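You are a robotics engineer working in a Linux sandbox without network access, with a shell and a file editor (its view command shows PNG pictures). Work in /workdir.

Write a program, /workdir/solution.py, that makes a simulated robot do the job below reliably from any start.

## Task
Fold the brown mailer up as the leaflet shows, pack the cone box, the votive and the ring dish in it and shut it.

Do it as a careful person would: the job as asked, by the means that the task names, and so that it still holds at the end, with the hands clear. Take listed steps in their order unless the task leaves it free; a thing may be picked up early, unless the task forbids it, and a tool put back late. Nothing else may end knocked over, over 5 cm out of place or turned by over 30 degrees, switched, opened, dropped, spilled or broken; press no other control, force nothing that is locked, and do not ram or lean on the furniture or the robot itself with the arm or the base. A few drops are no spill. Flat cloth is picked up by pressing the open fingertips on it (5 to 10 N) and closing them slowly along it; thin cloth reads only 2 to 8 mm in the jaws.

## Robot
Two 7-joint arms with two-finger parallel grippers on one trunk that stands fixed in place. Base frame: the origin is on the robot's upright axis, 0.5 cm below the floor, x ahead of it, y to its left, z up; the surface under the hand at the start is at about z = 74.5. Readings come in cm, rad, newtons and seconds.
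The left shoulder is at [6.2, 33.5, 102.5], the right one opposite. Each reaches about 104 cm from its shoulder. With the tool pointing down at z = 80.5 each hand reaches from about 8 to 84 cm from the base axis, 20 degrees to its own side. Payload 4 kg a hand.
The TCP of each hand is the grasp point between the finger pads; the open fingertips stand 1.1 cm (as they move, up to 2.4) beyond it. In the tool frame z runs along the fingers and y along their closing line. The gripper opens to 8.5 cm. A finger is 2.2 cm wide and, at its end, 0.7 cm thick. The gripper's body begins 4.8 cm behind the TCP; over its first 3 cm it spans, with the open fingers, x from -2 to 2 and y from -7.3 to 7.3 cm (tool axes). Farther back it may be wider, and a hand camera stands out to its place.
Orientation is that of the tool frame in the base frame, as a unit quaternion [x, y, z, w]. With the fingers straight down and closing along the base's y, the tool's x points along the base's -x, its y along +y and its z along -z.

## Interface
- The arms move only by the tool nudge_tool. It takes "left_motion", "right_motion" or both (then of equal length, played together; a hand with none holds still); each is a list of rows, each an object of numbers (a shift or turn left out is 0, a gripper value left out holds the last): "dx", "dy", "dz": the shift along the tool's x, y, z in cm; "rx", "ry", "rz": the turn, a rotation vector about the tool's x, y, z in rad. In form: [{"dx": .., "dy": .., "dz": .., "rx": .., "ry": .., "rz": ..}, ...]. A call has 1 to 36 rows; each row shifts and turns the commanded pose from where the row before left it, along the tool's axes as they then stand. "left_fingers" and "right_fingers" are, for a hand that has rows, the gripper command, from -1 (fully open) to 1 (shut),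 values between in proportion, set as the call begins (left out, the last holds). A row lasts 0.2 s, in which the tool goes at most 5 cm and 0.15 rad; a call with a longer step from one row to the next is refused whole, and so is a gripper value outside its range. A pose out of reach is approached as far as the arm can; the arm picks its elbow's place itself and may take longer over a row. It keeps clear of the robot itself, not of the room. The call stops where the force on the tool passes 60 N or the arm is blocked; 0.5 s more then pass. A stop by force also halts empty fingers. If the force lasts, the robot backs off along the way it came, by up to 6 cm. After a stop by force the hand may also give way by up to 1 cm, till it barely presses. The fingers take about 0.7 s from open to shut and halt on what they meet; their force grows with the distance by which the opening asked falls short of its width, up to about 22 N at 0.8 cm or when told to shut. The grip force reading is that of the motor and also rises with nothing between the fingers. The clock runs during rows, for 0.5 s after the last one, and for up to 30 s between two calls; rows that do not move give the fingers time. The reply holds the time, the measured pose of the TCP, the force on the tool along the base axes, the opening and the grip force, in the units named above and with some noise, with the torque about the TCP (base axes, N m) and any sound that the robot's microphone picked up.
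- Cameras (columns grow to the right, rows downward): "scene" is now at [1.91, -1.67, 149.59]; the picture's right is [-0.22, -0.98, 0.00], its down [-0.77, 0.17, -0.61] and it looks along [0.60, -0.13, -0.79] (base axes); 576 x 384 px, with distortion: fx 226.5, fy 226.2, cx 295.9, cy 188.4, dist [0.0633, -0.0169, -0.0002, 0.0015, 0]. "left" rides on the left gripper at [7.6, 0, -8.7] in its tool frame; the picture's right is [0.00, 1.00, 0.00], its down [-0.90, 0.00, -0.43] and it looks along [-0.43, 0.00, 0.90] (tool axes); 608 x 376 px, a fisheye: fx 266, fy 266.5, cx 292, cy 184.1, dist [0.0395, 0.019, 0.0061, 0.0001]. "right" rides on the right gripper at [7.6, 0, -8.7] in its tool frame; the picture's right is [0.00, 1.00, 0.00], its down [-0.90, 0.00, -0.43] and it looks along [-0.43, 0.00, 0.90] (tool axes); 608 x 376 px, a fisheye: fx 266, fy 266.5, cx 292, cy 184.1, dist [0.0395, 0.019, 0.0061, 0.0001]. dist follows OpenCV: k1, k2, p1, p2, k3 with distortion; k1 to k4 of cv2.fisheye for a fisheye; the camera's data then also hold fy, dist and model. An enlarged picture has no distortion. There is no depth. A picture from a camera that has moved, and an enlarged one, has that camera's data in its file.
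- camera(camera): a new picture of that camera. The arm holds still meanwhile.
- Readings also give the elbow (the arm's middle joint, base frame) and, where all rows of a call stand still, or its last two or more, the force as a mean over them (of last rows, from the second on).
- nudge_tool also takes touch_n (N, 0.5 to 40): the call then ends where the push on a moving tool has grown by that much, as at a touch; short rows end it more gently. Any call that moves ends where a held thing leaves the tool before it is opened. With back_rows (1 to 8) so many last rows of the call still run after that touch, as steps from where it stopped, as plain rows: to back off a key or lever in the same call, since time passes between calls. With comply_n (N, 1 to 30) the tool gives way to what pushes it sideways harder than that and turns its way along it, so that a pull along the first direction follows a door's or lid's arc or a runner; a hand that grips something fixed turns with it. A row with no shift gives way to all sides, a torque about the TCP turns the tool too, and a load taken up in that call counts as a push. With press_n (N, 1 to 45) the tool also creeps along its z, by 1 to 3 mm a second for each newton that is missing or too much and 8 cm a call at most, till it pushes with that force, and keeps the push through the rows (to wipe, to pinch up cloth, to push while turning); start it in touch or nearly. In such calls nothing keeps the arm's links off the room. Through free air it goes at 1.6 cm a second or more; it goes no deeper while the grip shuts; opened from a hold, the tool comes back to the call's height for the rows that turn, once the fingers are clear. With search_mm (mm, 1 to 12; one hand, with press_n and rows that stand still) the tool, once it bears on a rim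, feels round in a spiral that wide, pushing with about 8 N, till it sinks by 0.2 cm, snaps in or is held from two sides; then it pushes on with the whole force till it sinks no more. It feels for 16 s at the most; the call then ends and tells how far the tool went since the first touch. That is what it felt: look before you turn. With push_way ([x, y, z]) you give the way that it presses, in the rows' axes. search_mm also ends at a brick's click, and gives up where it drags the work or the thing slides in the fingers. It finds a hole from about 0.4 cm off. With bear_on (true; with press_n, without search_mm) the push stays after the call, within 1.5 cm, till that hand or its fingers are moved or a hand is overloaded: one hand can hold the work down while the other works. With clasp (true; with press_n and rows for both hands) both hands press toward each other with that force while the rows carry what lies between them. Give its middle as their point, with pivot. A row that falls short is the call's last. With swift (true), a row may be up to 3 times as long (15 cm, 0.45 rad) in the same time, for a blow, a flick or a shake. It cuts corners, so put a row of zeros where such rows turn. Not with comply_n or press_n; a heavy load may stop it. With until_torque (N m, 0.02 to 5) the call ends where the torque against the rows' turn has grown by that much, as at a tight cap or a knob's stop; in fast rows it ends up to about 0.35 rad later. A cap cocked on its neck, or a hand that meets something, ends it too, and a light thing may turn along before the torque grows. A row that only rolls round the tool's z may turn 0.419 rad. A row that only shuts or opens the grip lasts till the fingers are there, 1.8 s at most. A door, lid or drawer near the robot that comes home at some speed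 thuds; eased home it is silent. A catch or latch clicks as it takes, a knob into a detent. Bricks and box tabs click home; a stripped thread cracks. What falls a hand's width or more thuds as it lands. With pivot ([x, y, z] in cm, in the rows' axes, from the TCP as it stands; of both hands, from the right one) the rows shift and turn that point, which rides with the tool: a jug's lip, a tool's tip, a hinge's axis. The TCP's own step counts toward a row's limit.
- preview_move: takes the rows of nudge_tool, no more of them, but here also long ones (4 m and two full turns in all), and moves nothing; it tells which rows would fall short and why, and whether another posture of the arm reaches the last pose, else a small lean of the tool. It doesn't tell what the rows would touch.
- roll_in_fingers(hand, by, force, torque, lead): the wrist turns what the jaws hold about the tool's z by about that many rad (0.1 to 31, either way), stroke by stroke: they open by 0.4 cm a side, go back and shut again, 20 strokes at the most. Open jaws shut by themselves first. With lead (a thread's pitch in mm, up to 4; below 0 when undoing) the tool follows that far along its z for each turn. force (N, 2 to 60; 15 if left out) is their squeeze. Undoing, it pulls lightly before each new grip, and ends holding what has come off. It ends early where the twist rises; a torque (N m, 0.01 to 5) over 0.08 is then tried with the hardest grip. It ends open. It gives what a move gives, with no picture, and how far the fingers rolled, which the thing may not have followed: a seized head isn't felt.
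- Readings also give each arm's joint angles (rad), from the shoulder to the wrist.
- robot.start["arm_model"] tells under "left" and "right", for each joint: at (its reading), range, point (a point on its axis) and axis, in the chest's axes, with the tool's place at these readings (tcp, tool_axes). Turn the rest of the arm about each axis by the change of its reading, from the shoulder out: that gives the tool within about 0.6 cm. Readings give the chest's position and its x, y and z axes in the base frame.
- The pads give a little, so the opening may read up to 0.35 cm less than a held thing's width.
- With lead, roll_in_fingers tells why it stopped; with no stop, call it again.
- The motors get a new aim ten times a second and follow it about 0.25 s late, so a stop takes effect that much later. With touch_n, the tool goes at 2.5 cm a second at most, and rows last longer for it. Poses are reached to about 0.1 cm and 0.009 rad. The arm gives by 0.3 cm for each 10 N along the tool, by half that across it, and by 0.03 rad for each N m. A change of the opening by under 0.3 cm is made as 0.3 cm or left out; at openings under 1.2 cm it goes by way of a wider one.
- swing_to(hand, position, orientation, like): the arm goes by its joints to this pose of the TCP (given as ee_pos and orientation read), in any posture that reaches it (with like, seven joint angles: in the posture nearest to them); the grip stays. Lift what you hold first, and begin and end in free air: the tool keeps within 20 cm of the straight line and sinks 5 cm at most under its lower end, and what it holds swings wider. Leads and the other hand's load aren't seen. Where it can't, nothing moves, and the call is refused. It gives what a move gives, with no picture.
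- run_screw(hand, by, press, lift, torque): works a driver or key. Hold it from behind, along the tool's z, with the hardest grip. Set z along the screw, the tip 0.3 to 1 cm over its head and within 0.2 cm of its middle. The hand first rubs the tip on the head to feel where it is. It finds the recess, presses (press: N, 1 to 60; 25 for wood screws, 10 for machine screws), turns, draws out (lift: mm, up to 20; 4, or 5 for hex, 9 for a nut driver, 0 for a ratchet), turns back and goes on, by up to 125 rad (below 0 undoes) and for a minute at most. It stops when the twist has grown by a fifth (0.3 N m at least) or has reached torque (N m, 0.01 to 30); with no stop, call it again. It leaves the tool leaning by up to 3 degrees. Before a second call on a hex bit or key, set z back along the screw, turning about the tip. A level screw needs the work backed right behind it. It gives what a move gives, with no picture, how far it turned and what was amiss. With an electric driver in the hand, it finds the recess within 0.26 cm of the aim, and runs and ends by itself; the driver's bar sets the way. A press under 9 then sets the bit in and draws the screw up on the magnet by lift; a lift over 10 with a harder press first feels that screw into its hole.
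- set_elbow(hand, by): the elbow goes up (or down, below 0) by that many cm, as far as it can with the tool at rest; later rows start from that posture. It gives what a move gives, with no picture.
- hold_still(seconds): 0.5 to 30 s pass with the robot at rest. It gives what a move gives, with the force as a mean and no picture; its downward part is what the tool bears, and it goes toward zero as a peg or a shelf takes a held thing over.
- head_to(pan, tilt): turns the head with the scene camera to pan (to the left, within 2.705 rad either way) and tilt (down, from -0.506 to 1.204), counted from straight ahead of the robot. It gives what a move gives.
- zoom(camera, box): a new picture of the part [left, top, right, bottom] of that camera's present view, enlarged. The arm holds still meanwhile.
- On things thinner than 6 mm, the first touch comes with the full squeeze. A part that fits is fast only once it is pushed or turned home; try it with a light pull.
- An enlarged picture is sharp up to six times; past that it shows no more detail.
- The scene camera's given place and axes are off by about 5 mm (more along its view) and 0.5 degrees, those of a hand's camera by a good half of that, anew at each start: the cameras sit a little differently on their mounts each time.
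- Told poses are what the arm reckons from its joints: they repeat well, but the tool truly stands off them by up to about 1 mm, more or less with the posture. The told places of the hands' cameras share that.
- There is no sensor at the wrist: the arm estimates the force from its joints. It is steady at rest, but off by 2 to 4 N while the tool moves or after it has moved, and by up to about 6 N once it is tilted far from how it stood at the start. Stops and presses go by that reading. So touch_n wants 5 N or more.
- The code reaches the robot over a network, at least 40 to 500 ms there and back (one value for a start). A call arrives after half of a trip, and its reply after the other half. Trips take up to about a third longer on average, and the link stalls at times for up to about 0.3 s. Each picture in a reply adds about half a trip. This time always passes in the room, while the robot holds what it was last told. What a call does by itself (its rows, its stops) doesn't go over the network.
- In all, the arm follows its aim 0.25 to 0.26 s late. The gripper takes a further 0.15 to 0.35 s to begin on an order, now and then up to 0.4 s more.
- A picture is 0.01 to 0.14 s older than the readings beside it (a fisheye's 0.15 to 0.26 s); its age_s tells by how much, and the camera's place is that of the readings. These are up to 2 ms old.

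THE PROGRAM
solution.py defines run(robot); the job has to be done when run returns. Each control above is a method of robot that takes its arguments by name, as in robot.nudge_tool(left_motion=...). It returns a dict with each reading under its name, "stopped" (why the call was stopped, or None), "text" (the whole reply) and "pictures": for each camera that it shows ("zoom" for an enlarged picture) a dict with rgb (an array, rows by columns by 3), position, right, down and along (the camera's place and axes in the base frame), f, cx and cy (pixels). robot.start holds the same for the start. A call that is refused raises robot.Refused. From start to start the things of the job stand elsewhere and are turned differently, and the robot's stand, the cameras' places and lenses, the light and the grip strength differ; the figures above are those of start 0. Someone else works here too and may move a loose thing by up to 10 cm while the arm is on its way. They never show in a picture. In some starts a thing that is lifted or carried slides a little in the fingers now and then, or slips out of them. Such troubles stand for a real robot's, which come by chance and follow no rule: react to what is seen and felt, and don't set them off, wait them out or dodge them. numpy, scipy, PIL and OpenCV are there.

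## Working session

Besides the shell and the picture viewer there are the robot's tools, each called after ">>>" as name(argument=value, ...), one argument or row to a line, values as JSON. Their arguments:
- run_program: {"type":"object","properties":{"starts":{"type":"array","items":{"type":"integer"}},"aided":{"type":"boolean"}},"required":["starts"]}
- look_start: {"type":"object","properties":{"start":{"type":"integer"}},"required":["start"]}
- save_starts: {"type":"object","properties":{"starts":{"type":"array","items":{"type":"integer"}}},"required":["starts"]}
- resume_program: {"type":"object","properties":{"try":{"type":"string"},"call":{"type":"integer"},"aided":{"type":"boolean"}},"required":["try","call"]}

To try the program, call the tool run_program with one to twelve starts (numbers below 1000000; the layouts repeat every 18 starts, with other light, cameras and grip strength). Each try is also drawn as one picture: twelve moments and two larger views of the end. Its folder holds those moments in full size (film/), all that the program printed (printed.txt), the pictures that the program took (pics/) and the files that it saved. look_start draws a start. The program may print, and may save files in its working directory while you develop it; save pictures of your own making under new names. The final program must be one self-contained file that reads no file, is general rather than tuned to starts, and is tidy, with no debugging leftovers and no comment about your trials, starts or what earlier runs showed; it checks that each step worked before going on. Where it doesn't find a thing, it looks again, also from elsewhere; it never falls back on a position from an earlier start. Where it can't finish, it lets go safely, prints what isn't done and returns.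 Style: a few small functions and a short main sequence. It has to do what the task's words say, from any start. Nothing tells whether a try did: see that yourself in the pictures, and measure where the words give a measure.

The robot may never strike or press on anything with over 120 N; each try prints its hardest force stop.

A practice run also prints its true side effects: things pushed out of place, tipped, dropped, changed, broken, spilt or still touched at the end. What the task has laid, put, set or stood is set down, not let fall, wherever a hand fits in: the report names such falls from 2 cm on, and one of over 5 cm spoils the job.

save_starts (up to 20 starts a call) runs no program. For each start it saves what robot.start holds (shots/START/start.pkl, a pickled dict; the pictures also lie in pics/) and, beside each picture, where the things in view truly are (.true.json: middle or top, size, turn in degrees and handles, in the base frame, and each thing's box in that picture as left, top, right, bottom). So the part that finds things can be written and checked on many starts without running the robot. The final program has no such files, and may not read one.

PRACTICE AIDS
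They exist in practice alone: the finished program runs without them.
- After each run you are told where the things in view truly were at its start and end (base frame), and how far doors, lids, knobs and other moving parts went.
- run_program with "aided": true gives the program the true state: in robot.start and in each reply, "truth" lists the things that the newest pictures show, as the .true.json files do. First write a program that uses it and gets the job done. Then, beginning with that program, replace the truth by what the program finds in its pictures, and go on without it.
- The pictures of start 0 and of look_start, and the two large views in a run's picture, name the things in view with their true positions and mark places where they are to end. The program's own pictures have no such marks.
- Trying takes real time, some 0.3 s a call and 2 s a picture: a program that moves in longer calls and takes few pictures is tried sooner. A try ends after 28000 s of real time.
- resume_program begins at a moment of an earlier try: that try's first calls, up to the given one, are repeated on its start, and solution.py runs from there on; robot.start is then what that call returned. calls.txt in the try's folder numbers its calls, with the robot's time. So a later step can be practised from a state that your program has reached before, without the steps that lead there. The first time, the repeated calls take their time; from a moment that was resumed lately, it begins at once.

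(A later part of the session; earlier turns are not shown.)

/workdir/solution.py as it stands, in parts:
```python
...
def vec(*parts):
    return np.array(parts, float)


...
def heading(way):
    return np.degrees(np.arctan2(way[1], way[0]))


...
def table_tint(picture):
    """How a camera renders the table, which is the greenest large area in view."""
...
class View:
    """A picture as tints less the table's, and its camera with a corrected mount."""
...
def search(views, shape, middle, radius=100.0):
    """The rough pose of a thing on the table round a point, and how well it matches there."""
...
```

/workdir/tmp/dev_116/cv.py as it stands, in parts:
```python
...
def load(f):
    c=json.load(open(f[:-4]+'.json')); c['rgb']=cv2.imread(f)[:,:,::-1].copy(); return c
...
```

```bash
cd /workdir && cmp solution.py tmp/final_120.py && echo same && cp tmp/final_120.py tmp/fallback_solution.py; cat dev/m.py; ls runs/120_start342 runs/120_start342/film; ls runs/120_start342/pics | grep png | tail -32 | tr '\n' ' '; cat runs/120_*/printed.txt | sort | uniq -c
```

```text
same
#!/usr/bin/env python3
"""montage: m.py run_start pattern,pattern [cols] [scale] [crop l,t,r,b]"""
import sys,glob,os
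from PIL import Image,ImageDraw
a=sys.argv[1:]+['']*4
r,s=a[0].split('_'); d=f'/workdir/runs/{int(r):03d}_start{s}'
fs=[f for p in a[1].split(',') for f in sorted(glob.glob(d+('/film/' if p[0]=='f' else '/pics/')+p.lstrip('f')+'*.png'))]
cols=int(a[2] or min(2,len(fs))); sc=float(a[3] or 1); ims=[]
for f in fs:
    im=Image.open(f).convert('RGB')
    if a[4]: im=im.crop(eval(a[4]))
    im=im.resize((int(im.width*sc),int(im.height*sc)),Image.LANCZOS); ImageDraw.Draw(im).text((3,3),os.path.basename(f)[:-4],fill=(255,255,0)); ims.append(im)
w,h=max(i.width for i in ims),max(i.height for i in ims)
W=Image.new('RGB',(w*cols,h*((len(fs)+cols-1)//cols)))
for k,im in enumerate(ims): W.paste(im,(w*(k%cols),h*(k//cols)))
W.save('/workdir/tmp/a.png'); print(d,len(fs))
runs/120_start342:
calls.txt
film
film.png
pics
printed.txt
solution.py

runs/120_start342/film:
00_0s.png
01_81s.png
02_136s.png
03_199s.png
04_297s.png
05_439s.png
06_648s.png
07_802s.png
08_939s.png
09_1054s.png
10_1256s.png
11_1363s.png
256_right.png 273_right.png 406_left.png 407_right.png 408_scene.png 416_right.png 428_left.png 429_right.png 430_scene.png 437_right.png 464_left.png 465_right.png 466_scene.png 472_left.png 492_left.png 493_right.png 494_scene.png 500_right.png 521_left.png 522_right.png 523_scene.png 564_left.png 573_left.png 574_right.png 575_scene.png 594_right.png 604_left.png 605_right.png 606_scene.png 649_left.png 650_right.png 651_scene.png      12 The mailer is folded, packed and shut.
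```

View /workdir/runs/120_start352/film.png

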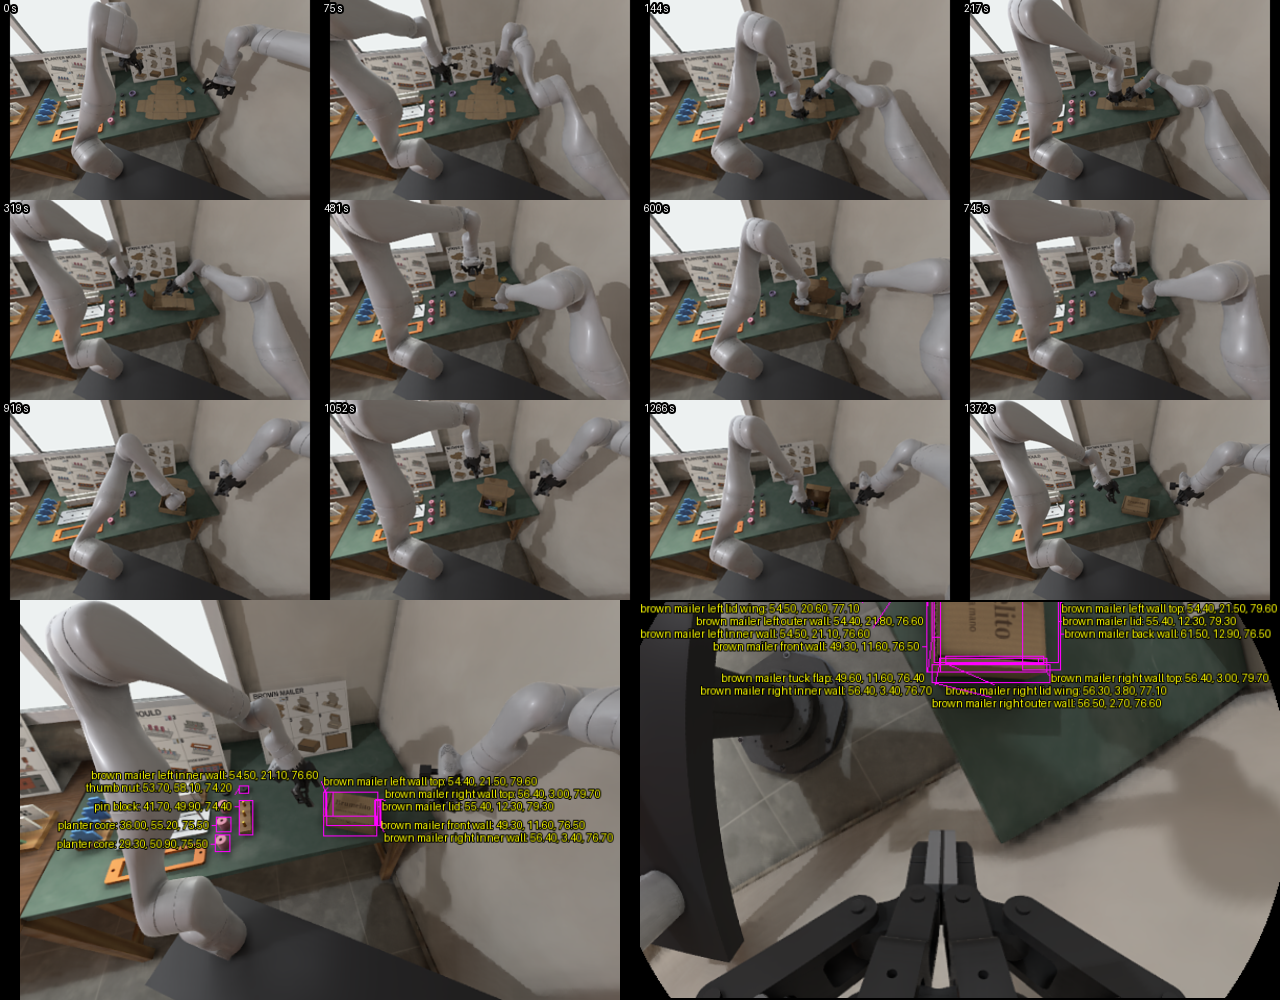

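```bash
cd /workdir && cat > tmp/g1.py <<'E'
import glob,json,numpy as np,os
from PIL import Image,ImageDraw
ends={342:(53.2,-6),343:(49,-8.8),344:(53.3,-4),345:(53.6,-4.1),346:(54.4,-9.3),347:(53.3,-4.2),348:(54.1,-11.9),349:(53.6,-4.1),350:(51.8,-11.9),351:(54.3,-6.6),352:(55.4,12.3),353:(54,-4.2)}
S=250
W=Image.new('RGB',(S*6,S*4))
for i,(s,(x,y)) in enumerate(ends.items()):
    fs=sorted(glob.glob(f'runs/120_start{s}/pics/*_scene.png'))
    print(s,[os.path.basename(f)[:3] for f in fs][-9:])
    for j,f in enumerate((fs[-4],fs[-1])):
        c=json.load(open(f[:-4]+'.json'))
        c=c.get('camera',c) if isinstance(c.get('camera'),dict) else c
        d=np.array([x-(1 if j==0 else 0),y,78])-c['position']
        u=c['cx']+c['f']*(d@c['right'])/(d@c['along']); v=c['cy']+c['f']*(d@c['down'])/(d@c['along'])
        im=Image.open(f).convert('RGB').crop((int(u-40),int(v-45),int(u+40),int(v+35))).resize((S,S),Image.LANCZOS)
        im=im.point(lambda p:min(255,int(255*(p/255)**0.7)))
        ImageDraw.Draw(im).text((3,3),f'{s} {os.path.basename(f)[:3]}',fill=(255,255,0))
        k=2*i+j; W.paste(im,(S*(k%6),S*(k//6)))
W.save('tmp/a.png')
E
python3 tmp/g1.py
```

```text
342 ['234', '408', '430', '466', '494', '523', '575', '606', '651']
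343 ['245', '251', '413', '439', '467', '498', '548', '579', '623']
344 ['226', '392', '419', '445', '482', '511', '563', '595', '640']
345 ['226', '232', '398', '429', '455', '485', '537', '569', '614']
346 ['240', '408', '434', '460', '489', '518', '569', '601', '644']
347 ['233', '239', '403', '429', '455', '486', '538', '570', '615']
348 ['226', '232', '391', '422', '450', '482', '536', '568', '612']
349 ['403', '431', '458', '465', '498', '526', '576', '608', '654']
350 ['198', '252', '416', '446', '475', '510', '563', '594', '637']
351 ['184', '240', '398', '424', '450', '479', '529', '560', '604']
352 ['258', '264', '420', '450', '480', '509', '562', '597', '638']
353 ['172', '232', '398', '424', '451', '479', '531', '564', '607']
```

View /workdir/tmp/a.png

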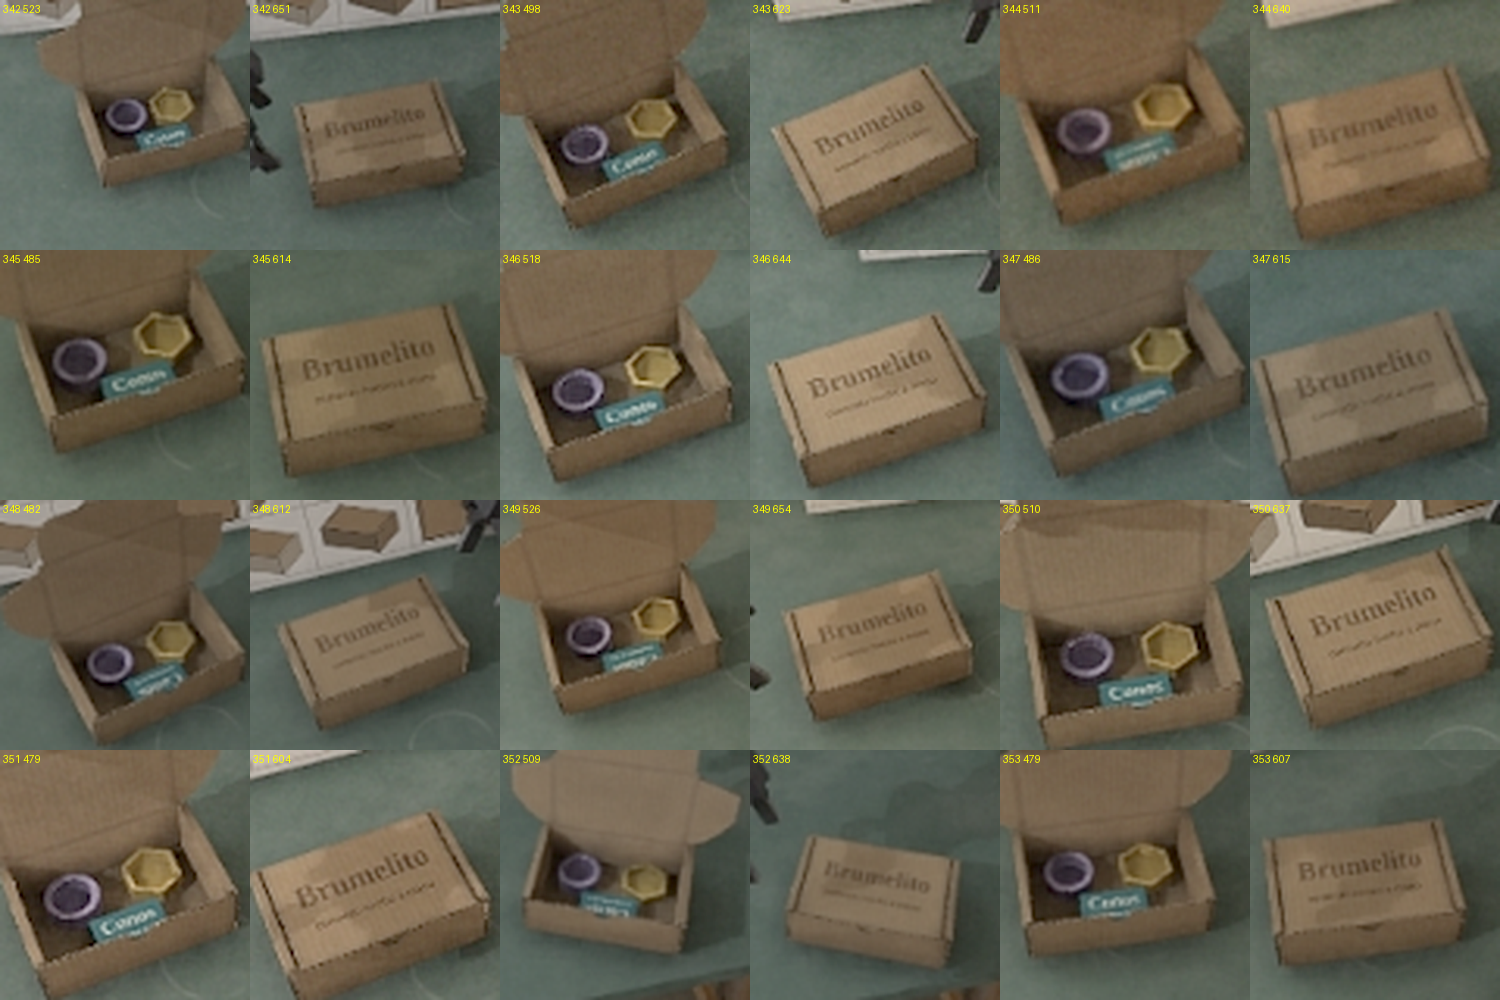

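```bash
cd /workdir && cat > tmp/g2.py <<'E'
from PIL import Image,ImageDraw
L={342:(408,430,466,494),344:(419,445,482,511),346:(434,460,489,518),349:(458,465,498,526)}
W=Image.new('RGB',(4*380,4*260))
for r,(s,ns) in enumerate(L.items()):
    for c,n in enumerate(ns):
        im=Image.open(f'runs/120_start{s}/pics/{n}_scene.png').convert('RGB')
        w,h=im.size
        im=im.crop((int(w*.25),int(h*.12),int(w*.85),int(h*.74))).resize((380,260),Image.LANCZOS).point(lambda p:int(255*(p/255)**0.75))
        ImageDraw.Draw(im).text((3,3),f'{s} {n}',fill=(255,255,0)); W.paste(im,(380*c,260*r))
W.save('tmp/a.png')
E
python3 tmp/g2.py; grep -nE "open\(|truth|pickle|imwrite|\.save\(|print\(|#" solution.py | cut -c1-170; python3 -m pyflakes solution.py 2>&1 | head -3
```

```text
21:# ---------------------------------------------------------------- poses
77:# ---------------------------------------------------------------- arms
85:    CORNERS = np.r_[1, 2, 3, 4, 3, 2, 2, 2, 0 * HAND[:, 3]]  # how far the joints' housings may stand out of the balls
325:        for stoop in (0, 0.08):  # with the upper arm bolt upright, a swing may end in another posture than asked
335:# ---------------------------------------------------------------- seeing
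504:# ---------------------------------------------------------------- folding
788:# ---------------------------------------------------------------- packing
876:# ---------------------------------------------------------------- the job
1135:        print("The mailer is folded, packed and shut.")
1137:        print(f"Not done: {', '.join(undone)} ({trouble}).")
python3.13: No module named pyflakes
```

View /workdir/tmp/a.png

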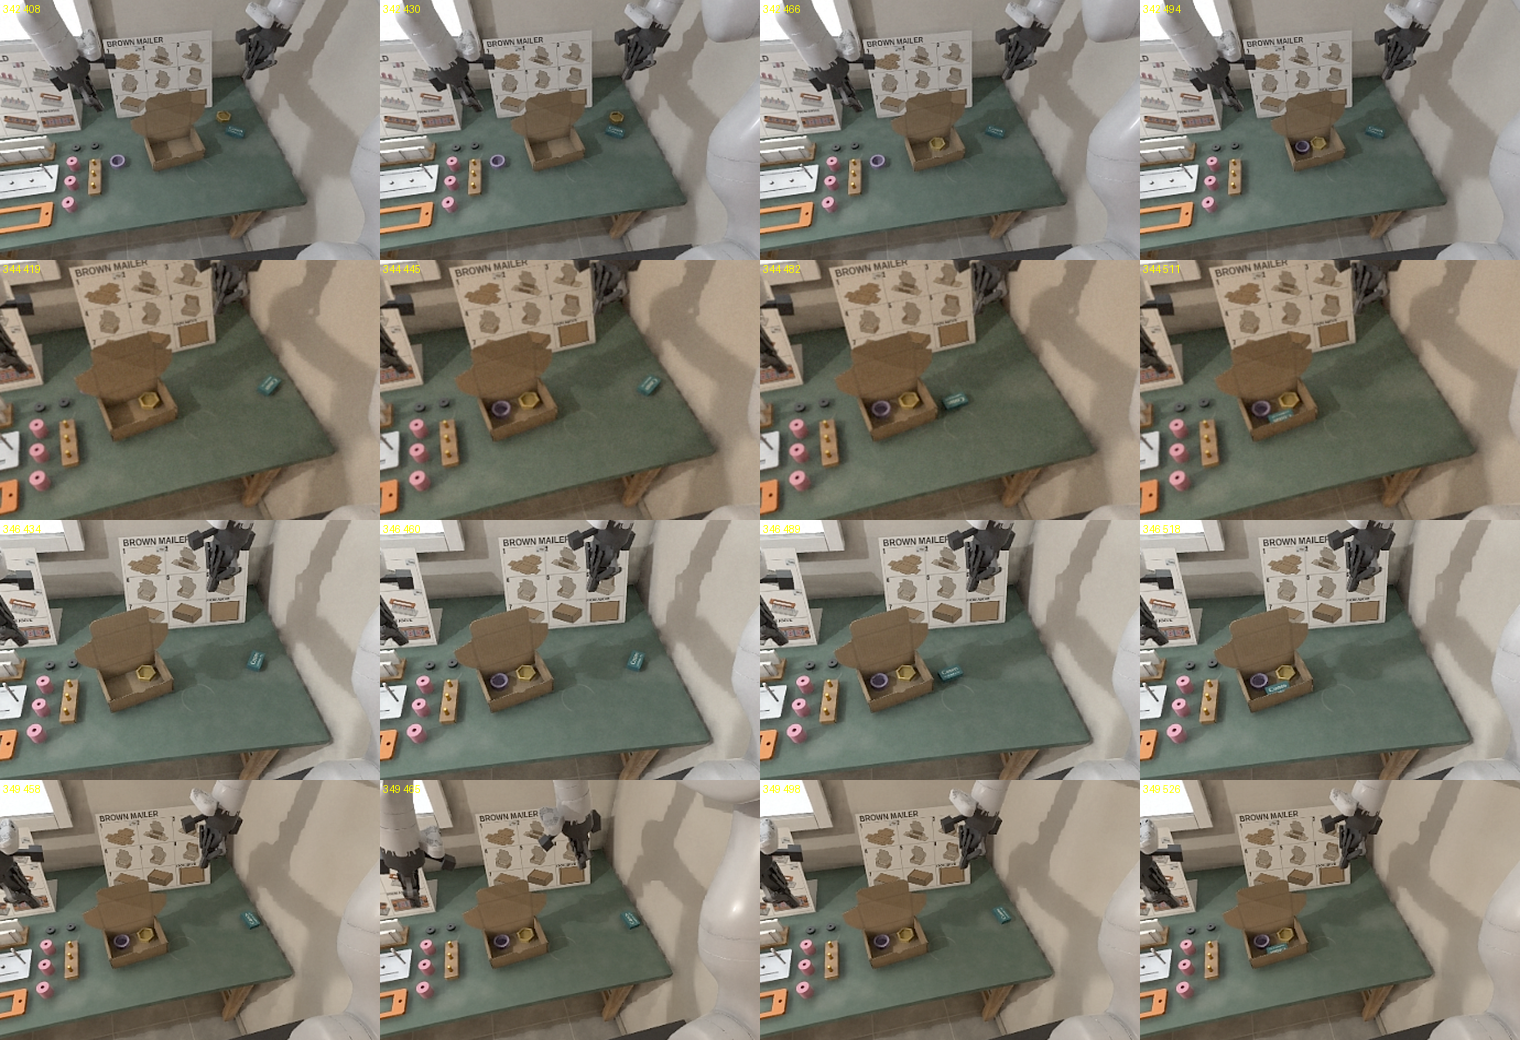

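```bash
cd /workdir && ls runs/120_start349/pics | grep png | awk -F_ '$1>=460 && $1<=526' | tr '\n' ' '; cat > tmp/g3.py <<'E'
import sys,glob,json,os,numpy as np
sys.path.insert(0,'/workdir')
from PIL import Image
import solution as S
def pic(f):
    c=json.load(open(f[:-4]+'.json')); c['rgb']=np.array(Image.open(f).convert('RGB'))
    for k in('position','right','down','along'): c[k]=np.array(c[k])
    return c
for s,shape,lo,hi,z in((342,S.RING_DISH,405,440,74.6),(349,S.CONE_BOX,455,510,74.1)):
    d=f'runs/120_start{s}/pics'
    tab={c:S.table_tint(pic(sorted(glob.glob(f'{d}/*_{c}.png'))[0])) for c in S.CAMERAS}
    for f in sorted(glob.glob(d+'/*.png')):
        n,c=os.path.basename(f)[:-4].split('_')
        if lo<=int(n)<=hi and c!='left':
            (p,R),sc=S.search([S.View(c,pic(f),np.zeros(6),tab[c])],shape,S.vec(58,-42,z),22)
            print(s,n,c,p.round(1)[:2],round(S.heading(R[:,0])),round(float(sc),2))
E
echo; python3 tmp/g3.py; cmp solution.py runs/120_start342/solution.py && echo "solution.py = tested build"
```

```text
463_left.png 464_right.png 465_scene.png 470_right.png 496_left.png 497_right.png 498_scene.png 503_right.png 524_left.png 525_right.png 526_scene.png 
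342 407 right [ 70.2 -34.1] -21 0.96
342 408 scene [ 71.2 -34.1] 9 0.88
342 416 right [ 70.7 -34.1] 21 0.57
342 429 right [ 68.9 -39.5] -30 0.96
342 430 scene [ 69.8 -39.5] -9 0.85
342 437 right [ 69.4 -39.5] -30 0.99
349 457 right [ 67.1 -54.4] -48 0.0
349 458 scene [ 54.  -47.6] -90 0.54
349 464 right [ 54.  -47.2] -84 0.83
349 465 scene [ 54.  -47.6] -90 0.54
349 470 right [ 54.  -47.6] -84 0.87
349 497 right [ 73.  -51.6] 45 0.0
349 498 scene [ 57.2 -45.4] -75 0.58
349 503 right [ 57.2 -45.4] -84 0.9
solution.py = tested build
```

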